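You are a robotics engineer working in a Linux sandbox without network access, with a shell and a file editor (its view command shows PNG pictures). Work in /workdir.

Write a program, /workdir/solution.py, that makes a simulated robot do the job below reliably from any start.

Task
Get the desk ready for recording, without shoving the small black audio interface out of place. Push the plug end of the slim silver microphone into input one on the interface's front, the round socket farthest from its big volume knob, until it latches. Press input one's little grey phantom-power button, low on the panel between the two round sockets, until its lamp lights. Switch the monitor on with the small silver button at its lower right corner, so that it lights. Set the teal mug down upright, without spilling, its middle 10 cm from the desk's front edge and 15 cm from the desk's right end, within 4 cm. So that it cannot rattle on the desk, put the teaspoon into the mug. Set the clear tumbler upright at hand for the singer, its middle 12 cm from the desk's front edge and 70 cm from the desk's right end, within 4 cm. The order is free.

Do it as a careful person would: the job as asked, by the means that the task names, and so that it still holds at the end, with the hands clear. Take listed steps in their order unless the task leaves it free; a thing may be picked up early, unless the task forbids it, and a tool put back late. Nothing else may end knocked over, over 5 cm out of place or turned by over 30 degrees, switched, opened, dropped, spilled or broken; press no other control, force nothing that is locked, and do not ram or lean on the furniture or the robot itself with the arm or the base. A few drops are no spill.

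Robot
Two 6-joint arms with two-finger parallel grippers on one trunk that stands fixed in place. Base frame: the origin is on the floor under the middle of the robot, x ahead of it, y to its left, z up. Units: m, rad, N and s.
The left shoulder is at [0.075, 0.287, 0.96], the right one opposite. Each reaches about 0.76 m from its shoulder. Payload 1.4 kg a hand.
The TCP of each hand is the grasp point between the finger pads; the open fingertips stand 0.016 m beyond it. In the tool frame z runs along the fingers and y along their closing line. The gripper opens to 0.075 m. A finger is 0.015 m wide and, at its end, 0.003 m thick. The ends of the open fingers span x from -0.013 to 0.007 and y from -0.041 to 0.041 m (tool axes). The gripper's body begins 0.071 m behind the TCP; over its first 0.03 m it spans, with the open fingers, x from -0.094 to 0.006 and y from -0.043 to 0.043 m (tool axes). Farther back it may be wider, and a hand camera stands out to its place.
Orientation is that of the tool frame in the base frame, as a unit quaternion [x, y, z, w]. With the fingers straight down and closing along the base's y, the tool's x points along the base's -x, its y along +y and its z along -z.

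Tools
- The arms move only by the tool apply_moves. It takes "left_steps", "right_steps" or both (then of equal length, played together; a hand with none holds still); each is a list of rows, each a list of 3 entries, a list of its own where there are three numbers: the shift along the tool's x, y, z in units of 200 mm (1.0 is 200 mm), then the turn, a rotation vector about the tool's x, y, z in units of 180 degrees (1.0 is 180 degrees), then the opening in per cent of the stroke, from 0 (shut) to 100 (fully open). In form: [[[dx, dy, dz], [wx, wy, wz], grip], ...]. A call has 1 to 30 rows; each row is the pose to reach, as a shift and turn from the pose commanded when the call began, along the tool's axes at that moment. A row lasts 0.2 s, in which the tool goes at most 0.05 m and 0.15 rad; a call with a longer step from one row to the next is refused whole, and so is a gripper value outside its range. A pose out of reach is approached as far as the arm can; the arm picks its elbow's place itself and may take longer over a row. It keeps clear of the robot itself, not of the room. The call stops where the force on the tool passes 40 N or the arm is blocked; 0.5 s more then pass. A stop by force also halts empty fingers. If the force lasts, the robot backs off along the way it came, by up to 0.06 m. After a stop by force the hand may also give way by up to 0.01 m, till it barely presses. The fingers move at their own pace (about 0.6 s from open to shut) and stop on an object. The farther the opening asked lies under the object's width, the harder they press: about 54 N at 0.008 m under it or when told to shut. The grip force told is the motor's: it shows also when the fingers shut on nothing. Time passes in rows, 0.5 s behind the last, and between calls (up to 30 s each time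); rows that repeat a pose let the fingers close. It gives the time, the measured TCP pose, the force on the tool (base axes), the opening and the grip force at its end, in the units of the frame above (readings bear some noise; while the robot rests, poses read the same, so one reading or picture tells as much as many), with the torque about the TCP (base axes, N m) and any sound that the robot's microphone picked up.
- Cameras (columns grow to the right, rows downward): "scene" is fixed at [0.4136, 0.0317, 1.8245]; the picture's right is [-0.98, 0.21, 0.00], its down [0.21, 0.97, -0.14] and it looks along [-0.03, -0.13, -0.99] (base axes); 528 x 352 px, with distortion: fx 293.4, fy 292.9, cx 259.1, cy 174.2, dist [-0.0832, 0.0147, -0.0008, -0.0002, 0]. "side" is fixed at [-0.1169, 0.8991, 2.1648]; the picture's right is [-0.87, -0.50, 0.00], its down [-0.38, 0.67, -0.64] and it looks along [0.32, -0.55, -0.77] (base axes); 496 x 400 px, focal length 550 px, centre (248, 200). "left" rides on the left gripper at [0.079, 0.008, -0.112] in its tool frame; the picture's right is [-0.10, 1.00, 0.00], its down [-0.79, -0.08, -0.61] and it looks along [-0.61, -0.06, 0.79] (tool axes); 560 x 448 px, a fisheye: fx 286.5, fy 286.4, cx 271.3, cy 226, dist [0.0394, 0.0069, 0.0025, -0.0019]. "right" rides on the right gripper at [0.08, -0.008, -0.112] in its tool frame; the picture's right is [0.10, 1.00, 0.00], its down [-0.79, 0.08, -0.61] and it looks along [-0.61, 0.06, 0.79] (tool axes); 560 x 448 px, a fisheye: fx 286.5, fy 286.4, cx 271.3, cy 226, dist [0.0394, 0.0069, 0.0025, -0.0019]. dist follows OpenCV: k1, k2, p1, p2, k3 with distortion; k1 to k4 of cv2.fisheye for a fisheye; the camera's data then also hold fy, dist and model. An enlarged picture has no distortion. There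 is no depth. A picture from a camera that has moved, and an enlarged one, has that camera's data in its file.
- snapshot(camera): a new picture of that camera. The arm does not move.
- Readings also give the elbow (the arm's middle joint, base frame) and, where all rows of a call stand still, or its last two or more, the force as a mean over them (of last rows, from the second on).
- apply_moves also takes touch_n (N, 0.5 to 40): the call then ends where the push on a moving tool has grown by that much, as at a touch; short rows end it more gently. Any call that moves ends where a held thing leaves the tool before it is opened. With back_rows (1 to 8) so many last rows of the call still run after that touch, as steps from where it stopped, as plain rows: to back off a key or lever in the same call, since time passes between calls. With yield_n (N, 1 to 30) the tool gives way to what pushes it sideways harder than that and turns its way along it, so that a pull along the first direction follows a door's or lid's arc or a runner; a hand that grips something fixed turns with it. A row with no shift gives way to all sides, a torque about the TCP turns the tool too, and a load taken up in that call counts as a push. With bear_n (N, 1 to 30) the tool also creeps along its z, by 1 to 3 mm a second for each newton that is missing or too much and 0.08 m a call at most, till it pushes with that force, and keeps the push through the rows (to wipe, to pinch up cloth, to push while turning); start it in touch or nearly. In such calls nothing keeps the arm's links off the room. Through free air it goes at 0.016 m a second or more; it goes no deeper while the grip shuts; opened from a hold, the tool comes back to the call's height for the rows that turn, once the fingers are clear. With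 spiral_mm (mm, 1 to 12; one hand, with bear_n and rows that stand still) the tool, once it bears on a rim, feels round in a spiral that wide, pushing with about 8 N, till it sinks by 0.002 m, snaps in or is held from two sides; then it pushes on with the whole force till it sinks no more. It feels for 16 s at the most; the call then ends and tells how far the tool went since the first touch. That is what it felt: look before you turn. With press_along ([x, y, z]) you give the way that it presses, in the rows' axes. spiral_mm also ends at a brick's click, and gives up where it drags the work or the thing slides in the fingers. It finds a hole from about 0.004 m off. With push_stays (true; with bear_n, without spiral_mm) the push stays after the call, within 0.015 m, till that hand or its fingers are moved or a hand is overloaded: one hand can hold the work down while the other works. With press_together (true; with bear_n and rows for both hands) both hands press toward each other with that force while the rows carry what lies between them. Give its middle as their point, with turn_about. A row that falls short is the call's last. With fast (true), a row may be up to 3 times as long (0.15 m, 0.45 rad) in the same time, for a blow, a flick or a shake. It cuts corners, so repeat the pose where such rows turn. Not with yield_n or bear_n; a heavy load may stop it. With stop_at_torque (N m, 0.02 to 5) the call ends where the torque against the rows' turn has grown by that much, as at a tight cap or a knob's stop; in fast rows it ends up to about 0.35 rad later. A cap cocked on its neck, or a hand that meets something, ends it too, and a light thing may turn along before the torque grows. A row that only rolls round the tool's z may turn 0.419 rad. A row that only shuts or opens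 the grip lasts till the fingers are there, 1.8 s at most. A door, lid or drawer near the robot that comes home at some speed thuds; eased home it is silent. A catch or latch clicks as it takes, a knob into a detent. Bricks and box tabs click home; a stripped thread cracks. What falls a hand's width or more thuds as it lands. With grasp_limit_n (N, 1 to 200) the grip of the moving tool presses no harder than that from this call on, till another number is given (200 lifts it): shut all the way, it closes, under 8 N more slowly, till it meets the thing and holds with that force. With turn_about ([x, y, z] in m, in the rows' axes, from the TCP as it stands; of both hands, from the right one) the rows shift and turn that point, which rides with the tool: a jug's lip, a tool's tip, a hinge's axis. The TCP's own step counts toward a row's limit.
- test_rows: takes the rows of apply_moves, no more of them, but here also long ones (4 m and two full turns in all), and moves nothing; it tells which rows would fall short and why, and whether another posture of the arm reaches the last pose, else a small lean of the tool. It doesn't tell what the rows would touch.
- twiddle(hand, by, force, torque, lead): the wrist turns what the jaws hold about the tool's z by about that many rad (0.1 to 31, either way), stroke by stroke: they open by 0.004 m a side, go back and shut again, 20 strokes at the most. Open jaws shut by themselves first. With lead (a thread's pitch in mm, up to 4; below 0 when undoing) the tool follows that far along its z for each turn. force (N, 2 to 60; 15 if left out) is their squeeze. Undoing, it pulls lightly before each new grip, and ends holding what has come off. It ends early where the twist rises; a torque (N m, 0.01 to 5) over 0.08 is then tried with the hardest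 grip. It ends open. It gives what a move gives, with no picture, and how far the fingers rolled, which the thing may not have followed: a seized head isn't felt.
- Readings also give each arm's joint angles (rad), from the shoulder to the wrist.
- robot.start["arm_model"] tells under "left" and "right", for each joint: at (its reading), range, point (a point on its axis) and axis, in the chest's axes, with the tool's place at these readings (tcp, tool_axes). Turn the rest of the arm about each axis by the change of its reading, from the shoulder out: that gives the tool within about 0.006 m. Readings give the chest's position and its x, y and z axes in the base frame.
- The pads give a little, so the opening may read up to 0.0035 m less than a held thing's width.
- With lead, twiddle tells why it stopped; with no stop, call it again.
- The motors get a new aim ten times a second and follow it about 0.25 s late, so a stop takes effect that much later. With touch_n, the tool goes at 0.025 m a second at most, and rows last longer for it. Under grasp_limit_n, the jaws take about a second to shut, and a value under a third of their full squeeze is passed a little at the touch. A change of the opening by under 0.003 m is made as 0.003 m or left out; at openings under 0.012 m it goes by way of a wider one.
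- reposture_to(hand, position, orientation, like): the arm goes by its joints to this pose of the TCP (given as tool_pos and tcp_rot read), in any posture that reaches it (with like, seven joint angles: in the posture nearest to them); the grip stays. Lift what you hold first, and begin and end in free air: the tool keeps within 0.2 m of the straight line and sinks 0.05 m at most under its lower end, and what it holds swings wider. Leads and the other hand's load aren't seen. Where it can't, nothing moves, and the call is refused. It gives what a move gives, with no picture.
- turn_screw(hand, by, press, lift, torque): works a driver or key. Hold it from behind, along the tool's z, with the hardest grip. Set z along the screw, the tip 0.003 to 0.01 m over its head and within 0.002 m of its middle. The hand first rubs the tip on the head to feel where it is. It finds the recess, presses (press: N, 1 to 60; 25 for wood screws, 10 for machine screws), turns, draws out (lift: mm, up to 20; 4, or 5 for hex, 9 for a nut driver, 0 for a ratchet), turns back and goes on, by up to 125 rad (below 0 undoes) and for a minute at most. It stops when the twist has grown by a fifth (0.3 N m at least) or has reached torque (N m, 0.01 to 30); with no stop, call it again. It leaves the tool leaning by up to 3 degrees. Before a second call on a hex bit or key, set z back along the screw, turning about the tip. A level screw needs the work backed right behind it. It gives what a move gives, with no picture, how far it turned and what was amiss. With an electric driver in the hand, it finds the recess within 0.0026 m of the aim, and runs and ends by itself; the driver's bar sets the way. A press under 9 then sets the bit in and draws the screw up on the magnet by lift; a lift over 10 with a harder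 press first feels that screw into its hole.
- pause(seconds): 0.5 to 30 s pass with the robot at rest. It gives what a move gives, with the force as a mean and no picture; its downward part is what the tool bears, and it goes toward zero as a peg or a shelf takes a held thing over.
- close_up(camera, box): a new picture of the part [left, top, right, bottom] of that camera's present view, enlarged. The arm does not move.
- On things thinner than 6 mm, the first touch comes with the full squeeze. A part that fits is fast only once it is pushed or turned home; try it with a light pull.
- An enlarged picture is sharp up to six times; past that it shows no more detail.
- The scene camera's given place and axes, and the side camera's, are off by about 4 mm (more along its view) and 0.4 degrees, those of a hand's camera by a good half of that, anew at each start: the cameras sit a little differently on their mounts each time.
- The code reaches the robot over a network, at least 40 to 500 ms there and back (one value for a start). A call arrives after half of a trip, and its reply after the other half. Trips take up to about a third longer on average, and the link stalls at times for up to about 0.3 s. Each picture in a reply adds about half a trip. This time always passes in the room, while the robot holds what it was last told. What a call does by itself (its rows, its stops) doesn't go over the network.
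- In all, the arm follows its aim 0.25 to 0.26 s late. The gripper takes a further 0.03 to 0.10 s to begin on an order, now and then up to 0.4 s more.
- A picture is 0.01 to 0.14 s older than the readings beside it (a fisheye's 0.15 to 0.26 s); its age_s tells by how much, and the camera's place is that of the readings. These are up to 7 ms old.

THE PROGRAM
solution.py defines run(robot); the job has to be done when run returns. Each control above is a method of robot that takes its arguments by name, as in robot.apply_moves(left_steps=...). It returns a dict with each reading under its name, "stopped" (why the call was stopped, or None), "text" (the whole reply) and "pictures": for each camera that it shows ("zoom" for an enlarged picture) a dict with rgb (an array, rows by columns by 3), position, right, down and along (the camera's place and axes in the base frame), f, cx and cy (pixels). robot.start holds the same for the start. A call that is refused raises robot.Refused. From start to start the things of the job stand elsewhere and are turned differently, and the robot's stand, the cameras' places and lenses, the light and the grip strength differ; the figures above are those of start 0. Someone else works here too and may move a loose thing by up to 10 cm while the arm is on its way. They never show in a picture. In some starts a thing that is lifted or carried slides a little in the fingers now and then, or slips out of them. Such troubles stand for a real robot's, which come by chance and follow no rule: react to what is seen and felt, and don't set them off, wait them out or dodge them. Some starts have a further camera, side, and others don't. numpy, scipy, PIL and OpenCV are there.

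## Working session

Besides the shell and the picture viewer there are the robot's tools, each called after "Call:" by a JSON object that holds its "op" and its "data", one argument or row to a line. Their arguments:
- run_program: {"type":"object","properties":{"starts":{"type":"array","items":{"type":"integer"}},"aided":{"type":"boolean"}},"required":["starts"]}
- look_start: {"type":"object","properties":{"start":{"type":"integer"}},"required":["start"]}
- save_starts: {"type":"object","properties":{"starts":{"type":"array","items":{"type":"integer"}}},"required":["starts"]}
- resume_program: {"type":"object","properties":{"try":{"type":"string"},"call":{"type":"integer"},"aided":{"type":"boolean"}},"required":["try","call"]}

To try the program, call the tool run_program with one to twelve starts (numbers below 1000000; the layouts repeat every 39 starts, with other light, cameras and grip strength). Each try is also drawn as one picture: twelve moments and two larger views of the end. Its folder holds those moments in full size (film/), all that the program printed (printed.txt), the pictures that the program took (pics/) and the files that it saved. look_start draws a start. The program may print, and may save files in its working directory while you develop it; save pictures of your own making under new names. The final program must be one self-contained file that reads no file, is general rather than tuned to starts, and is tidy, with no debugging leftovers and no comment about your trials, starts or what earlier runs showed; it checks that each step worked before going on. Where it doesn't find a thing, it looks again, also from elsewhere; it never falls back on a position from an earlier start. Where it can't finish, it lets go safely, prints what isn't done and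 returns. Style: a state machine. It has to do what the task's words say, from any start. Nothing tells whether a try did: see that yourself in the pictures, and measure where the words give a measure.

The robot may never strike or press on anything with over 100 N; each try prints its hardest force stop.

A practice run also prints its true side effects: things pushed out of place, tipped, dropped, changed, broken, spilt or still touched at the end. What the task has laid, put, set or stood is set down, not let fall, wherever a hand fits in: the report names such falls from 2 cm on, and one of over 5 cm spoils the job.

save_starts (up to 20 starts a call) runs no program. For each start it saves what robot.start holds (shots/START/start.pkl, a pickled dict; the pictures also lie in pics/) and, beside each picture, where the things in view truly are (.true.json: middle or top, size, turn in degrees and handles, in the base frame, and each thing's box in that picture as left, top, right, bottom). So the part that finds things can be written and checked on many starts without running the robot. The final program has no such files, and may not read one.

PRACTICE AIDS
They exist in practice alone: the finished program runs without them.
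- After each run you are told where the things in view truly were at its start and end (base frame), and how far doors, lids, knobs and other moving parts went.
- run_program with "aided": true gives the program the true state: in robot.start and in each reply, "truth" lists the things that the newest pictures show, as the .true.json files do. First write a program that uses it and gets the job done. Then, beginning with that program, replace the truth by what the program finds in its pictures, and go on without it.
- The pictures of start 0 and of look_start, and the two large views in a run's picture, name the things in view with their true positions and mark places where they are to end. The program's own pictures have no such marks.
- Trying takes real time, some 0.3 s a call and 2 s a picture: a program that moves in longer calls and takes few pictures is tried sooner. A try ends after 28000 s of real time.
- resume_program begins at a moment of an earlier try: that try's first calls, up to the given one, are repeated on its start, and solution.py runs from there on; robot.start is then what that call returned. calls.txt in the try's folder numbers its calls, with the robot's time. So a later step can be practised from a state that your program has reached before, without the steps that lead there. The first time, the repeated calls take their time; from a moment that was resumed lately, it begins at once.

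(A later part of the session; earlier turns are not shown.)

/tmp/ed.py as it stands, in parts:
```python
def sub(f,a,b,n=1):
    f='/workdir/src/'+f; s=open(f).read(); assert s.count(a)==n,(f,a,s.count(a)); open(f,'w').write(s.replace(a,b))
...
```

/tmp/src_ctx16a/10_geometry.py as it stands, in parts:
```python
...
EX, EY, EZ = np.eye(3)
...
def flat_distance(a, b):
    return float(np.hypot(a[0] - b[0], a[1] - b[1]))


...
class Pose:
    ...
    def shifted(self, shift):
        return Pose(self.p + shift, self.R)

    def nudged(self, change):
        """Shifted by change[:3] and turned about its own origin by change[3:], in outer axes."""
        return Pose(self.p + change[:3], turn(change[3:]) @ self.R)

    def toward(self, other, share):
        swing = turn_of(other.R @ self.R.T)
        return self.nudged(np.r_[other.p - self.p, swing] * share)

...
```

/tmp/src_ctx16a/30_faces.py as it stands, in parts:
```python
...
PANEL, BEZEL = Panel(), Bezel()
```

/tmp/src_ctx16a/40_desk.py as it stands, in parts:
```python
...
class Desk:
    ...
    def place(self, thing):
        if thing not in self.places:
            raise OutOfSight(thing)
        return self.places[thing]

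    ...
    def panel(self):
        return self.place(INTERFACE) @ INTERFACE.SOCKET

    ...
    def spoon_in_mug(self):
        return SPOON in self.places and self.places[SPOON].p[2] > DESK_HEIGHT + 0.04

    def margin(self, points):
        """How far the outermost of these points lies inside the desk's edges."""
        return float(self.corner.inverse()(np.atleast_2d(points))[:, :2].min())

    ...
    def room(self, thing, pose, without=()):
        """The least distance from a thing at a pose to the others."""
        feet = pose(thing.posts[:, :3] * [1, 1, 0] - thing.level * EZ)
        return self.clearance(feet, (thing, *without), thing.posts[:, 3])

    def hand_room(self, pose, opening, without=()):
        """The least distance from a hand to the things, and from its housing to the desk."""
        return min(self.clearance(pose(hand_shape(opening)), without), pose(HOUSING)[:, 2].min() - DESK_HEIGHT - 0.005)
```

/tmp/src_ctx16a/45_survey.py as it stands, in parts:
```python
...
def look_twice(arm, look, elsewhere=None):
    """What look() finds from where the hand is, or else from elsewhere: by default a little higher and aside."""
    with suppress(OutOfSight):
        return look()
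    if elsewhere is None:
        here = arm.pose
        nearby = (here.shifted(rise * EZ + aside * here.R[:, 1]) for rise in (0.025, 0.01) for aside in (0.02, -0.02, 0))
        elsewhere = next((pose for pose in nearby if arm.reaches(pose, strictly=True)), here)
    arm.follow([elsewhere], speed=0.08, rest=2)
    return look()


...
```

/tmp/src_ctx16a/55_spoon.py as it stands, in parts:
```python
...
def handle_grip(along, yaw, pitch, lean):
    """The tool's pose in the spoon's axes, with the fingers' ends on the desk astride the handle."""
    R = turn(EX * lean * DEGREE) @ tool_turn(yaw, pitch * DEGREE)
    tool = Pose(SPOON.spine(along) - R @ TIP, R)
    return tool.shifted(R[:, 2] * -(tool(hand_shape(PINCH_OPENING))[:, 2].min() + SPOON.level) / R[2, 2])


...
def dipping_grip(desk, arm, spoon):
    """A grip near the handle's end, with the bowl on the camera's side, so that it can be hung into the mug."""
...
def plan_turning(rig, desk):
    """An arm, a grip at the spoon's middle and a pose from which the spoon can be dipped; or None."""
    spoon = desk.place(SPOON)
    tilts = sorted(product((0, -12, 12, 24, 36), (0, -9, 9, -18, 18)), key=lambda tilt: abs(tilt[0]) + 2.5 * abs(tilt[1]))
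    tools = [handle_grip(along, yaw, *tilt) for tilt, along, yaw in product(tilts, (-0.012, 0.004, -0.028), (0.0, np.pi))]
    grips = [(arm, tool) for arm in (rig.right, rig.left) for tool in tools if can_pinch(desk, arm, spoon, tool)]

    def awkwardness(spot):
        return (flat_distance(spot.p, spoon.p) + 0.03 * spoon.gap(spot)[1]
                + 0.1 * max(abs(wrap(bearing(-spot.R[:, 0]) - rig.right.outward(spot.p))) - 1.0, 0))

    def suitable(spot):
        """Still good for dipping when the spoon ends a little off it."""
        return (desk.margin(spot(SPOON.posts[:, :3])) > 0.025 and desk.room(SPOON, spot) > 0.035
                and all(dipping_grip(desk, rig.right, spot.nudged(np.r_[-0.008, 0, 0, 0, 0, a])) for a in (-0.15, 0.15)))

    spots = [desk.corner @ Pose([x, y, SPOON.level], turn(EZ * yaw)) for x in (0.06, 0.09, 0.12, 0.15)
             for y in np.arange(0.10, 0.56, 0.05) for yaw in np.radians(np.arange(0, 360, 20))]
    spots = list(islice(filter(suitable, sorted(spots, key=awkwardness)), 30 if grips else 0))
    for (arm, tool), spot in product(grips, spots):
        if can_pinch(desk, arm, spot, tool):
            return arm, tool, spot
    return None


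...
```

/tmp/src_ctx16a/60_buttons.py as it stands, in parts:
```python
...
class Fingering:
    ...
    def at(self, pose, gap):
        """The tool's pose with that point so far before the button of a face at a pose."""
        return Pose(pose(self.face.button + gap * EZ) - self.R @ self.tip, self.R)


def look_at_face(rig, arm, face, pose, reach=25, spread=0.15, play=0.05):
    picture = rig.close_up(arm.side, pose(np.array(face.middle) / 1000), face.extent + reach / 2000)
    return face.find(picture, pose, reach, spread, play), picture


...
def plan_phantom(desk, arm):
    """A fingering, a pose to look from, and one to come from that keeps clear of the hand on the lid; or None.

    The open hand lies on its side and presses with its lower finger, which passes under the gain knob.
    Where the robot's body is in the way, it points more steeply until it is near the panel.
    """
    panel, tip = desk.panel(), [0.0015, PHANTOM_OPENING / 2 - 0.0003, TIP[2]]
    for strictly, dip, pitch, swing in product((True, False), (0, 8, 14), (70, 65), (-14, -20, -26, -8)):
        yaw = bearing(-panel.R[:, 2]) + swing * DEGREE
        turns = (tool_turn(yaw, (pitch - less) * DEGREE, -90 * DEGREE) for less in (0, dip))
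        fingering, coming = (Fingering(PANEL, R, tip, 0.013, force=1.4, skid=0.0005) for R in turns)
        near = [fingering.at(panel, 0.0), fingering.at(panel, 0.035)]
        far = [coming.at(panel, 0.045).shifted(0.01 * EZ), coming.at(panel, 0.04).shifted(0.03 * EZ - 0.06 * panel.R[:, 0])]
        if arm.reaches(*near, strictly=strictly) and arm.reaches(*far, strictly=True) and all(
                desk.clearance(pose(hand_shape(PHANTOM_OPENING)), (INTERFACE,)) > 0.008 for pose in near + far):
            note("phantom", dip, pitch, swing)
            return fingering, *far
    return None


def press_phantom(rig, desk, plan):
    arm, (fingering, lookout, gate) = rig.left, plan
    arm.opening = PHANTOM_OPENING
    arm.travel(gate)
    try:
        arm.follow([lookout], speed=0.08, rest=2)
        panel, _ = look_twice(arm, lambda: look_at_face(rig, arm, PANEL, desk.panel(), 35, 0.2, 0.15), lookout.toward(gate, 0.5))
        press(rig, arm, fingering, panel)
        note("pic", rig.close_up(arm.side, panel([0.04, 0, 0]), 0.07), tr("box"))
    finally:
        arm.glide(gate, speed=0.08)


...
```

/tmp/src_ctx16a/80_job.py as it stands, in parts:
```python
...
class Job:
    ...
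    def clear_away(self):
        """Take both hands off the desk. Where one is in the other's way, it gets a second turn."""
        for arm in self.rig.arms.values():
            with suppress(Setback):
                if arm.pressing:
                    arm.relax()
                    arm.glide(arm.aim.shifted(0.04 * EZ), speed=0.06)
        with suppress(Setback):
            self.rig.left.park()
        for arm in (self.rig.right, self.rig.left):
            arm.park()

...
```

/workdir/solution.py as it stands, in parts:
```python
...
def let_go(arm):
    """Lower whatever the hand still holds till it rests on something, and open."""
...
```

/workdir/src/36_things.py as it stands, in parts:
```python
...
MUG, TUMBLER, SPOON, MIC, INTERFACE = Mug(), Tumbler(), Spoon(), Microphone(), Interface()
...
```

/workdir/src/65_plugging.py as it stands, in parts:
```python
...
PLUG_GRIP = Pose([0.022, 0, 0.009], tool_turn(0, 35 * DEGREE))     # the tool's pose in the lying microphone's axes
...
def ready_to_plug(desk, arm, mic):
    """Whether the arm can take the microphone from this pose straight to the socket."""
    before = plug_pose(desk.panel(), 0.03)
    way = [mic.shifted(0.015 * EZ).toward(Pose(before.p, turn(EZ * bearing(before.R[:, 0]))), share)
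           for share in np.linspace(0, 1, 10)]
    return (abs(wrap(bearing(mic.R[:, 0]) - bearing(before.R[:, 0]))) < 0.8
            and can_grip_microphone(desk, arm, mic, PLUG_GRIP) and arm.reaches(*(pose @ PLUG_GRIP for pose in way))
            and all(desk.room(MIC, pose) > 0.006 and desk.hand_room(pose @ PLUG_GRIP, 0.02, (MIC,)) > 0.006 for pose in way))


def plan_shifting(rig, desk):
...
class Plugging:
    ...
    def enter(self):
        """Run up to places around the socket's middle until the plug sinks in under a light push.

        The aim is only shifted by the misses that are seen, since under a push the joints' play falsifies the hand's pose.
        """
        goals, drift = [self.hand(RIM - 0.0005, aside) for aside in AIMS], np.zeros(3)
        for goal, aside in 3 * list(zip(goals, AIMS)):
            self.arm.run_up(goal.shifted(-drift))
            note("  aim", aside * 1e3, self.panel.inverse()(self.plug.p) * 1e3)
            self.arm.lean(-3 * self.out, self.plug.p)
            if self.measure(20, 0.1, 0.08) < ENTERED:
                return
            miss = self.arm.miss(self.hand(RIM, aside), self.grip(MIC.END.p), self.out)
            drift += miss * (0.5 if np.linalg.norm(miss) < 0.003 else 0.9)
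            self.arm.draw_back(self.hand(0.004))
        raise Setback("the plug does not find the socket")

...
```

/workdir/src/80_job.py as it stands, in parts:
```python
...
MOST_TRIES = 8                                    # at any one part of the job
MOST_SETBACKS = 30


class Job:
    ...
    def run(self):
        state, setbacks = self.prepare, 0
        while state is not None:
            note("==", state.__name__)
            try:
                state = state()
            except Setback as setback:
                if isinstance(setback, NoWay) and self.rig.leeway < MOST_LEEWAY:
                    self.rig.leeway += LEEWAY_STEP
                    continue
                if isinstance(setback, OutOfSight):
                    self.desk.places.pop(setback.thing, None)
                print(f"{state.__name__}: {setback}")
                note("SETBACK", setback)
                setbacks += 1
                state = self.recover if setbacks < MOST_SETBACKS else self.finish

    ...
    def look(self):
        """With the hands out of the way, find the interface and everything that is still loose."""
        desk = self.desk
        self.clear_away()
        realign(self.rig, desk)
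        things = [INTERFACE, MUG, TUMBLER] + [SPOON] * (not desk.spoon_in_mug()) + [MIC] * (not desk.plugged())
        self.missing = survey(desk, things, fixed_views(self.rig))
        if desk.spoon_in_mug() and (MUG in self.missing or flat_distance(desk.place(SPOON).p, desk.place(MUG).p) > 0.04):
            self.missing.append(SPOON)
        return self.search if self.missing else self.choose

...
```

```bash
cd /workdir; cat src/30_faces.py src/32_fingers.py src/34_outlines.py
```

```text
# ---------------------------------------------------------------- flat faces with controls
# A face's axes: x to the right, y up, z out of it. Its marks are given in millimetres.

GRAIN = 5.0                                       # pixels a millimetre in a mark's stamp


def lattice(half_width, half_height, grain):
    """Millimetre coordinates of a patch's pixels, top row first."""
    x, y = (np.arange(-round(h * grain), round(h * grain) + 1) / grain for h in (half_width, half_height))
    return np.meshgrid(x, -y)


def flattened(picture, plane, half_width, half_height, grain, layer=None):
    """What the picture shows on a plane's x-y axes, and where it shows anything."""
    x, y = lattice(half_width, half_height, grain)
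    pixels = picture.pixel(plane(np.stack([x, y, 0 * x], -1) / 1000))
    return picture.sample(pixels, layer), picture.holds(pixels)


def best_match(image, stamp):
    """Score of a stamp's best place in an image, and that place (right, up) from the middle."""
    scores = cv2.matchTemplate(image, stamp, cv2.TM_CCOEFF_NORMED)
    _, score, _, (col, row) = cv2.minMaxLoc(scores)
    if not (0 < row < scores.shape[0] - 1 and 0 < col < scores.shape[1] - 1):
        return 0.0, np.zeros(2)
    across, down = scores[row, col - 1:col + 2], scores[row - 1:row + 2, col]
    fine = [0.5 * (s[0] - s[2]) / min(s[0] - 2 * s[1] + s[2], -1e-6) for s in (across, down)]
    return score, (np.array([col, row]) + fine - (np.array(scores.shape[::-1]) - 1) / 2) * [1, -1]


def lettering(text, width, height):
    ink = cv2.putText(np.zeros((90, 500), np.uint8), text, (10, 60), cv2.FONT_HERSHEY_SIMPLEX, 1.5, 255, 7)
    left, top, w, h = cv2.boundingRect(ink)
    x, y = lattice(width / 2 + 1, height / 2 + 1, GRAIN)
    cols, rows = left + (w - 1) * (0.5 + x / width), top + (h - 1) * (0.5 - y / height)
    soft = cv2.GaussianBlur(ink.astype(np.float32) / 255, (0, 0), 3.0)
    return cv2.remap(soft, cols.astype(np.float32), rows.astype(np.float32), cv2.INTER_LINEAR)


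def drawn(half_width, half_height, shade, grain=GRAIN):
    """A stamp from a function of x and y."""
    shape = lattice(half_width, half_height, grain)[0].shape
    x, y = ((np.arange(3 * n) - (3 * n - 1) / 2) / (3 * grain) for n in shape[::-1])
    fine = cv2.GaussianBlur(shade(*np.meshgrid(x, -y)).astype(np.float32), (0, 0), 3.0)
    return cv2.resize(fine, shape[::-1], interpolation=cv2.INTER_AREA)


def block(x, y, width, height):
    return (np.abs(x) < width / 2) & (np.abs(y) < height / 2)


class Face:
    """Finds a flat face by its marks. Subclasses give name, marks, enough (of them), middle, sketch and ink."""

    SKETCH_GRAIN = 1.5

    def roughly(self, picture, guess, reach, scales, spins):
        """Slide, spin and scale the face's sketch over the picture; the likeliest poses, best first."""
        grain, middle = self.SKETCH_GRAIN, np.array(self.middle) / 1000
        half = np.array(self.sketch.shape[::-1]) / 2 / grain + reach
        flat, seen = flattened(picture, guess.shifted(guess.R @ middle), *half, grain)
        ink = cv2.GaussianBlur(self.ink(flat).astype(np.float32) * seen, (0, 0), 1.2)
        ink += 4 * (np.indices(ink.shape).sum(0) % 2)          # keeps blank parts from matching anything
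        centre, trials = (np.array(ink.shape[::-1]) - 1) / 2, []
        for spin, scale in product(spins, scales):
            warp = cv2.getRotationMatrix2D(tuple(centre), -spin / DEGREE, 1 / scale)
            warped = cv2.warpAffine(ink, warp, ink.shape[::-1], borderMode=cv2.BORDER_REFLECT)
            score, place = best_match(warped, self.sketch)
            trials.append((score, spin, scale, *place))
        for _, spin, scale, right, up in sorted(trials, reverse=True)[:6]:
            R = guess.R @ turn(EZ * spin)
            apparent = guess(middle) + R @ [right, up, 0] * scale / grain / 1000
            yield Pose(picture.pose.p + (apparent - picture.pose.p) / scale - R @ middle, R)

    def sightings(self, picture, pose, reach):
        """The marks that the picture shows near where they should be, with their pixels."""
        grey = np.sqrt(picture.rgb.min(2).astype(np.float32))
        found = {}
        for name, (place, stamp) in self.marks.items():
            plane = Pose(pose(np.array(place) / 1000), pose.R)
            half = (np.array(stamp.shape[::-1]) - 1) / 2 / GRAIN + reach
            patch, seen = flattened(picture, plane, *half, GRAIN, grey)
            score, offset = best_match(patch, stamp)
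            if score > 0.62 and seen.mean() > 0.9 and patch.std() > 0.4:
                found[name] = picture.pixel(plane(np.r_[offset / GRAIN / 1000, 0]))
        return found

    def exactly(self, picture, pose, axes, play):
        """Refine a pose that is good to a few millimetres; None if the marks do not bear it out."""
        for reach in (4.0, 2.0, 1.2):
            found = self.sightings(picture, pose, reach)
            if len(found) < self.enough:
                return None
            places = np.array([self.marks[name][0] for name in found]) / 1000
            pixels = np.array(list(found.values()))
            per_mm = picture.focal[0] / np.linalg.norm(pose.p - picture.pose.p) / 1000

            def misses(change):
                moved = pose.nudged(change)
                off = (picture.pixel(moved(places)) - pixels) / max(0.1 * per_mm, 0.3)
                return np.r_[(off / (1 + off ** 2) ** 0.25).ravel(), turn_of(moved.R @ axes.T) / play]

            change = least_squares(misses, np.zeros(6), x_scale=[1e-3] * 3 + [0.02] * 3).x
            good = np.linalg.norm(misses(change)[:-3].reshape(-1, 2), axis=1) < 2
            pose = pose.nudged(change)
        return pose if good.sum() >= self.enough and np.ptp(places[good, 0]) > 0.03 else None

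    def find(self, picture, guess, reach=25, spread=0.15, play=0.05):
        """The face's pose; the guess may be off by reach (mm), spread (of its distance) and play (rad)."""
        scales = np.exp(np.linspace(-spread, spread, 2 * int(np.ceil(spread / 0.07)) + 1))
        steps = round((0.1 + 1.4 * play) / (3 * DEGREE))
        for rough in self.roughly(picture, guess, reach, scales, np.arange(-steps, steps + 1) * 3 * DEGREE):
            pose = self.exactly(picture, rough, guess.R, play)
            if pose is not None:
                return pose
        raise OutOfSight(self)


class Panel(Face):
    """The interface's front. The origin is the middle of socket one."""

    name = "the interface's panel"
    middle, extent, enough = (40, 0, 0), 0.055, 4
    button = np.array([0.0210, -0.0093, 0.0024])
    rim = np.array([0.0, 0.0, 0.0011])

    def __init__(self):
        self.marks = {"maker": ((83.78, -13.73, 0), lettering("Ampelvo", 18.0, 4.0)),
                      "mix": ((82.83, -4.28, 0), lettering("MIX", 6.6, 2.6))}
        for number, a in ((1, 0.0), (2, 43.0)):
            self.marks.update({
                f"mic {number}": ((a - 7.44, -16.32, 0), lettering("MIC", 7.1, 2.7)),
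                f"line {number}": ((a + 4.86, -16.35, 0), lettering(f"LINE {number}", 11.2, 2.7)),
                f"volts {number}": ((a + 19.72, -16.39, 0), lettering("48V", 6.7, 2.7)),
                f"gain {number}": ((a + 19.83, 17.03, 0), lettering("GAIN", 8.0, 2.6)),
                f"button {number}": ((a + 21.04, -9.33, 2.4), drawn(5.5, 4, lambda x, y: block(x, y, 8, 5))),
                f"tab {number}": ((a + 0.08, 16.28, 5.7), drawn(6, 5, lambda x, y: block(x, y, 8.6, 7))),
                f"socket {number}": ((a, 3.0, 1.1), drawn(10, 7, lambda x, y: np.hypot(x, y + 3) > 8.8))})
        self.sketch = drawn(60, 21, self.print_at, self.SKETCH_GRAIN)

    def print_at(self, x, y):
        flat = [(place, np.array(stamp.shape[::-1]) / GRAIN - 2.5) for place, stamp in self.marks.values()
                if place[2] == 0 or place[2] == 1000 * self.button[2]]
        return sum(block(x + self.middle[0] - place[0], y - place[1], *size) for place, size in flat)

    @staticmethod
    def ink(flat):
        return cv2.morphologyEx(flat.min(2), cv2.MORPH_TOPHAT, np.ones((11, 11), np.uint8))


class Bezel(Face):
    """The right end of the monitor's pale lower rim. The origin is the foot of its button."""

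    name = "the monitor's button"
    middle, extent, enough = (5, 0, 0), 0.042, 3
    button = np.array([0.0, 0.0, 0.0028])
    lamp = np.array([-0.0233, -0.0008, 0.0])
    curl = -11 * DEGREE                           # the screen is curved, so its end faces inward

    def __init__(self):
        self.marks = {"button": ((0, 0, 1.7), drawn(7.5, 5, lambda x, y: ~block(x, y, 10.4, 6.8))),
                      "lamp": ((-23.3, -0.8, 0), drawn(3.5, 3.5, lambda x, y: np.hypot(x, y) > 1.5)),
                      "lit lamp": ((-23.3, -0.8, 0), drawn(3.5, 3.5, lambda x, y: np.hypot(x, y) < 1.5)),
                      "upper corner": ((41.76, 5.9, 0), drawn(2, 2, lambda x, y: (x < 0) & (y < 0))),
                      "lower corner": ((41.76, -6.1, 0), drawn(2, 2, lambda x, y: (x < 0) & (y > 0)))}
        self.sketch = drawn(44, 12, self.shade_at, self.SKETCH_GRAIN)

    def shade_at(self, x, y):
        x = x + self.middle[0]
        return ((x < 42) & (np.abs(y) < 6)) - 0.8 * block(x, y, 11, 7) - 0.8 * (np.hypot(x + 23, y + 1) < 1.5)

    @staticmethod
    def ink(flat):
        return flat.min(2)

    def find(self, picture, guess, *doubts):
        """Its few marks give the place well but the turn poorly, so it keeps the turn of the guess."""
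        return Pose(super().find(picture, guess, *doubts).p, guess.R)

    def lit(self, picture, pose):
        """Whether the lamp is lit. When off, it is a dot much darker than the rim on both sides of it."""
        green = flattened(picture, pose.shifted(pose.R @ self.lamp), 6.0, 3.0, GRAIN)[0][..., 1]
        green, step = cv2.blur(green, (5, 5)).astype(float), round(3 * GRAIN)
        darker = np.minimum(green[:, :-2 * step], green[:, 2 * step:]) - green[:, step:-step]
        note("lamp", darker.max(), np.percentile(green, 70))
        return bool(darker.max() < 0.3 * np.percentile(green, 70))


PANEL, BEZEL = Panel(), Bezel()


# ---------------------------------------------------------------- fingers

FINGER = np.array([[x, y, z] for z, xs, ys in ((16, (-5, 4.5), (0.4, 3.3)), (-9, (-28, 5.2), (0.4, 7.6)))
                   for x in xs for y in ys]) / 1000          # the end of one finger, from its inner face


def facing(picture, point, across):
    """A plane through a point that faces the camera."""
    z = unit(picture.pose.p - point)
    x = unit(across - z * (z @ across))
    return Pose(point, np.c_[x, np.cross(z, x), z])


def camera_offset(picture, tool, width):
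    """How far the hand's camera sits from its stated place (tool axes), by where the fingertips show."""
    grain, places, rays = 4.0, [], []
    rgb = picture.rgb.astype(np.float32)
    layers = [np.sqrt(rgb.sum(2)), (rgb[..., 0] - rgb[..., 2]) / (rgb.sum(2) + 30)]
    for side in (-1, 1):
        corners = tool((FINGER + [0, width / 2, 0]) * [1, side, 1])
        plane = facing(picture, tool([0.005, side * (width / 2 + 0.0014), 0.013]), tool.R[:, 1])
        shadow = plane.inverse()(picture.on_plane(picture.pixel(corners), plane.p, plane.R[:, 2]))
        hull = cv2.convexHull((shadow[:, :2] * 1000).astype(np.float32), clockwise=False)[:, 0]
        edges = list(zip(hull, np.roll(hull, -1, 0) - hull))
        stamp = drawn(7, 5, lambda x, y: ~np.all([d[0] * (y - a[1]) > d[1] * (x - a[0]) for a, d in edges], 0), grain)
        score, offset = max((best_match(flattened(picture, plane, 15, 13, grain, layer)[0], stamp)
                             for layer in layers), key=lambda match: match[0])
        if score < 0.88:
            return None
        places.append(plane.p)
        rays.append(picture.ray(picture.pixel(plane(np.r_[offset / grain / 1000, 0]))))
    across = [np.eye(3) - np.outer(ray, ray) for ray in rays]
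    camera = np.linalg.solve(sum(across), sum(m @ p for m, p in zip(across, places)))
    offset = (camera - picture.pose.p) @ tool.R
    return offset if np.linalg.norm(offset) < 0.012 else None


# ---------------------------------------------------------------- things known by their outlines
# An edge is (points, way across it, what changes that way), in the thing's own axes.

ANY = np.zeros(3)
BRIGHTER, WARMER, PALER = np.eye(3)


def tints(rgb):
    """Brightness, orange as against grey, and white as against any colour."""
    rgb = rgb.astype(np.float32)
    total = rgb.sum(-1) + 45
    return np.stack([np.log(total), 4 * (rgb[..., 0] - rgb[..., 2]) / total, np.log(rgb.min(-1) + 15)], -1)


def trace(picture, guess, edges_of, play, reaches):
    """Pull a thing's edges onto those in the picture.

    play holds how far the guess may be off along and about the thing's own axes; reaches (m) how far
    edges are sought in each round. Gives the pose and the share of the edges that lie on the picture's.
    """
    layers = cv2.GaussianBlur(tints(picture.rgb), (0, 0), 0.7)
    pose, share, play = guess, 0.0, np.asarray(play, float)
    for reach in reaches:
        edges = edges_of(pose.inverse()(picture.pose.p))
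        points = np.vstack([line for line, _, _ in edges])
        along = np.vstack([unit(np.gradient(line, axis=0)) for line, _, _ in edges])
        across = np.vstack([np.broadcast_to(way, line.shape) for line, way, _ in edges])
        sense = np.vstack([np.broadcast_to(change, line.shape) for line, _, change in edges])
        pixels = picture.pixel(pose(points))
        tangent = unit(picture.pixel(pose(points + 1e-4 * along)) - pixels)
        normal = tangent[:, ::-1] * [1, -1]
        normal *= np.sign(np.sum(normal * (picture.pixel(pose(points + 1e-4 * across)) - pixels), 1))[:, None]
        per_m = picture.focal[0] / np.median(np.linalg.norm(pose(points) - picture.pose.p, axis=1))
        span = max(int(reach * per_m), 3)
        steps = np.arange(-span - 1, span + 2)
        line = pixels[:, None] + normal[:, None] * steps[:, None]
        profile = sum(picture.sample(line + side * tangent[:, None], layers) for side in (-3, -1.5, 0, 1.5, 3)) / 5
        slope = profile[:, 2:] - profile[:, :-2]
        strength = np.where(sense.any(1)[:, None], np.einsum("nsc,nc->ns", slope, sense), np.linalg.norm(slope, axis=2))
        best = np.argmax(strength * (1 - 0.4 * (steps[1:-1] / span) ** 2), 1).clip(1, 2 * span - 1)
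        before, peak, after = (strength[np.arange(len(best)), best + k] for k in (-1, 0, 1))
        offset = best - span + np.clip(0.5 * (before - after) / np.minimum(before - 2 * peak + after, -1e-6), -1, 1)
        seen = picture.holds(pixels, 2)
        use = seen & (peak > 0.04)
        if use.sum() < 12:
            return guess, 0.0
        found, blur = pixels + normal * offset[:, None], max(0.5, span / 6)

        def placed(change):
            return guess @ Pose(change[:3], turn(change[3:]))

        def misses(scaled):
            off = np.sum((picture.pixel(placed(scaled * play)(points[use])) - found[use]) * normal[use], 1)
            return np.r_[np.sign(off) * np.sqrt(np.log1p((off / blur) ** 2)) / 2, scaled]

        now = guess.inverse() @ pose
        pose = placed(least_squares(misses, np.r_[now.p, turn_of(now.R)] / play, max_nfev=15).x * play)
        off = np.abs(np.sum((picture.pixel(pose(points)) - found) * normal, 1))
        share = np.sum(use & (off < max(1.2, 0.0006 * per_m))) / max(seen.sum(), 0.6 * len(seen))
    return pose, share


def arc(radius, first, last, count):
    """Points of a circle about the z axis, and their outward directions."""
    angles = np.linspace(first, last, count)
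    out = np.stack([np.cos(angles), np.sin(angles), 0 * angles], 1)
    return out * radius, out


def flanks(eye, heights, radii):
    """The two lines where a body of revolution about z turns away from the eye."""
    distance = np.hypot(eye[0], eye[1])
    slope = np.gradient(radii, heights)
    half = np.arccos(np.clip((radii + slope * (eye[2] - heights)) / distance, -1, 1))
    for side in (-1, 1):
        angles = bearing(eye) + side * half
        out = np.stack([np.cos(angles), np.sin(angles), 0 * angles], 1)
        yield out * radii[:, None] + np.outer(heights, EZ), out
```

```bash
cd /workdir; cat > /tmp/e2.py <<'E'
exec(open('/tmp/ed.py').read())
sub('30_faces.py','    rim = np.array([0.0, 0.0, 0.0011])\n','')
sub('45_survey.py','''        here = arm.pose
        nearby = (here.shifted(rise * EZ + aside * here.R[:, 1]) for rise in (0.025, 0.01) for aside in (0.02, -0.02, 0))
''','''        here, steps = arm.pose, product((0.025, 0.01), (0.02, -0.02, 0.0))
        nearby = (here.shifted(rise * EZ + aside * here.R[:, 1]) for rise, aside in steps)
''')
sub('55_spoon.py','''    tilts = sorted(product((0, -12, 12, 24, 36), (0, -9, 9, -18, 18)), key=lambda tilt: abs(tilt[0]) + 2.5 * abs(tilt[1]))
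    tools = [handle_grip(along, yaw, *tilt) for tilt, along, yaw in product(tilts, (-0.012, 0.004, -0.028), (0.0, np.pi))]
''','''    tilts = sorted(product((0, -12, 12, 24, 36), (0, -9, 9, -18, 18)), key=lambda tilt: np.abs(tilt) @ [1, 2.5])
    tools = [handle_grip(along, yaw, *tilt)
             for tilt, along, yaw in product(tilts, (-0.012, 0.004, -0.028), (0.0, np.pi))]
''')
sub('55_spoon.py','''        return (desk.margin(spot(SPOON.posts[:, :3])) > 0.025 and desk.room(SPOON, spot) > 0.035
                and all(dipping_grip(desk, rig.right, spot.nudged(np.r_[-0.008, 0, 0, 0, 0, a])) for a in (-0.15, 0.15)))
''','''        nearby = (spot.nudged(np.r_[-0.008, 0, 0, 0, 0, yaw]) for yaw in (-0.15, 0.15))
        return (desk.margin(spot(SPOON.posts[:, :3])) > 0.025 and desk.room(SPOON, spot) > 0.035
                and all(dipping_grip(desk, rig.right, pose) for pose in nearby))
''')
sub('60_buttons.py','''        far = [coming.at(panel, 0.045).shifted(0.01 * EZ), coming.at(panel, 0.04).shifted(0.03 * EZ - 0.06 * panel.R[:, 0])]
''','''        far = [coming.at(panel, 0.045).shifted(0.01 * EZ),
               coming.at(panel, 0.04).shifted(0.03 * EZ - 0.06 * panel.R[:, 0])]
''')
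sub('60_buttons.py','''        panel, _ = look_twice(arm, lambda: look_at_face(rig, arm, PANEL, desk.panel(), 35, 0.2, 0.15), lookout.toward(gate, 0.5))
''','''        panel, _ = look_twice(arm, lambda: look_at_face(rig, arm, PANEL, desk.panel(), 35, 0.2, 0.15),
                              elsewhere=lookout.toward(gate, 0.5))
''')
sub('65_plugging.py','''            and all(desk.room(MIC, pose) > 0.006 and desk.hand_room(pose @ PLUG_GRIP, 0.02, (MIC,)) > 0.006 for pose in way))
''','''            and all(desk.room(MIC, pose) > 0.006 and desk.hand_room(pose @ PLUG_GRIP, 0.02, (MIC,)) > 0.006
                    for pose in way))
''')
sub('65_plugging.py','''        The aim is only shifted by the misses that are seen, since under a push the joints' play falsifies the hand's pose.
''','''        Under a push the joints' play falsifies the hand's pose, so the goals stay, shifted only by the misses seen.
''')
sub('80_job.py','''        if desk.spoon_in_mug() and (MUG in self.missing or flat_distance(desk.place(SPOON).p, desk.place(MUG).p) > 0.04):
            self.missing.append(SPOON)
''','''        if desk.spoon_in_mug():
            if MUG in self.missing or flat_distance(desk.place(SPOON).p, desk.place(MUG).p) > 0.04:
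                self.missing.append(SPOON)
''')
sub('80_job.py','''MOST_SETBACKS = 30
''','''MOST_SETBACKS = 30
BAD_FITS = (ArithmeticError, LookupError, ValueError, cv2.error)        # what an unusable picture can lead to
''')
sub('80_job.py','''            except Setback as setback:
                if isinstance(setback, NoWay)''','''            except (Setback, *BAD_FITS) as setback:
                if isinstance(setback, NoWay)''')
E
python3 /tmp/e2.py; python3 tools/final.py; cat src/90_run.py; sed -n '/def run(self)/,/def parts/p' src/80_job.py; cat tools/s.sh
```

```text
2343 lines; longest 120


def run(robot):
    Job(robot).run()
    def run(self):
        state, setbacks = self.prepare, 0
        while state is not None:
            note("==", state.__name__)
            try:
                state = state()
            except (Setback, *BAD_FITS) as setback:
                if isinstance(setback, NoWay) and self.rig.leeway < MOST_LEEWAY:
                    self.rig.leeway += LEEWAY_STEP
                    continue
                if isinstance(setback, OutOfSight):
                    self.desk.places.pop(setback.thing, None)
                print(f"{state.__name__}: {setback}")
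                note("SETBACK", setback)
                setbacks += 1
                state = self.recover if setbacks < MOST_SETBACKS else self.finish

    def parts(self):
#!/bin/bash
# s.sh RUN : one line of events per try
for f in /workdir/runs/$1*/notes.txt; do
  echo -n "$(basename $(dirname $f)): "
  awk '/ hold /{h=substr($2,2); printf "hold "} / aim /{a++} / ! (click|snap|thud)/{s=$0; sub(/.*! /,"",s); sub(/ +\[.*/,"",s); if(s~/snap/) printf "[%d aims, %ds] ",a,substr($2,2)-h; printf "%s; ",s} /SETBACK/{s=$0; sub(/.*SETBACK /,"",s); printf "<%s %s> ",$1,substr(s,1,45)} / slid /{if($4>2) printf "slid %s ",$4}' $f; echo
done
```

```bash
cd /workdir; cat > /tmp/e3.py <<'E'
exec(open('/tmp/ed.py').read())
sub('80_job.py','''BAD_FITS = (ArithmeticError, LookupError, ValueError, cv2.error)        # what an unusable picture can lead to
''','''MISHAPS = (Setback, ArithmeticError, LookupError, ValueError, cv2.error)        # an unusable picture can raise any
''')
sub('80_job.py','except (Setback, *BAD_FITS) as setback:','except MISHAPS as setback:')
sub('80_job.py','''            with suppress(Setback):
                if arm.holds:
                    let_go(arm)
        with suppress(Setback):
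            self.clear_away()
''','''            with suppress(*MISHAPS):
                if arm.holds:
                    let_go(arm)
        with suppress(*MISHAPS):
            self.clear_away()
''')
E
python3 /tmp/e3.py; python3 tools/final.py; python3 -m py_compile solution.py; rm -rf /tmp/src_ctx17a; cp -r src /tmp/src_ctx17a; cp solution.py /tmp/solution_ctx17a.py
```

```text
2343 lines; longest 120
```

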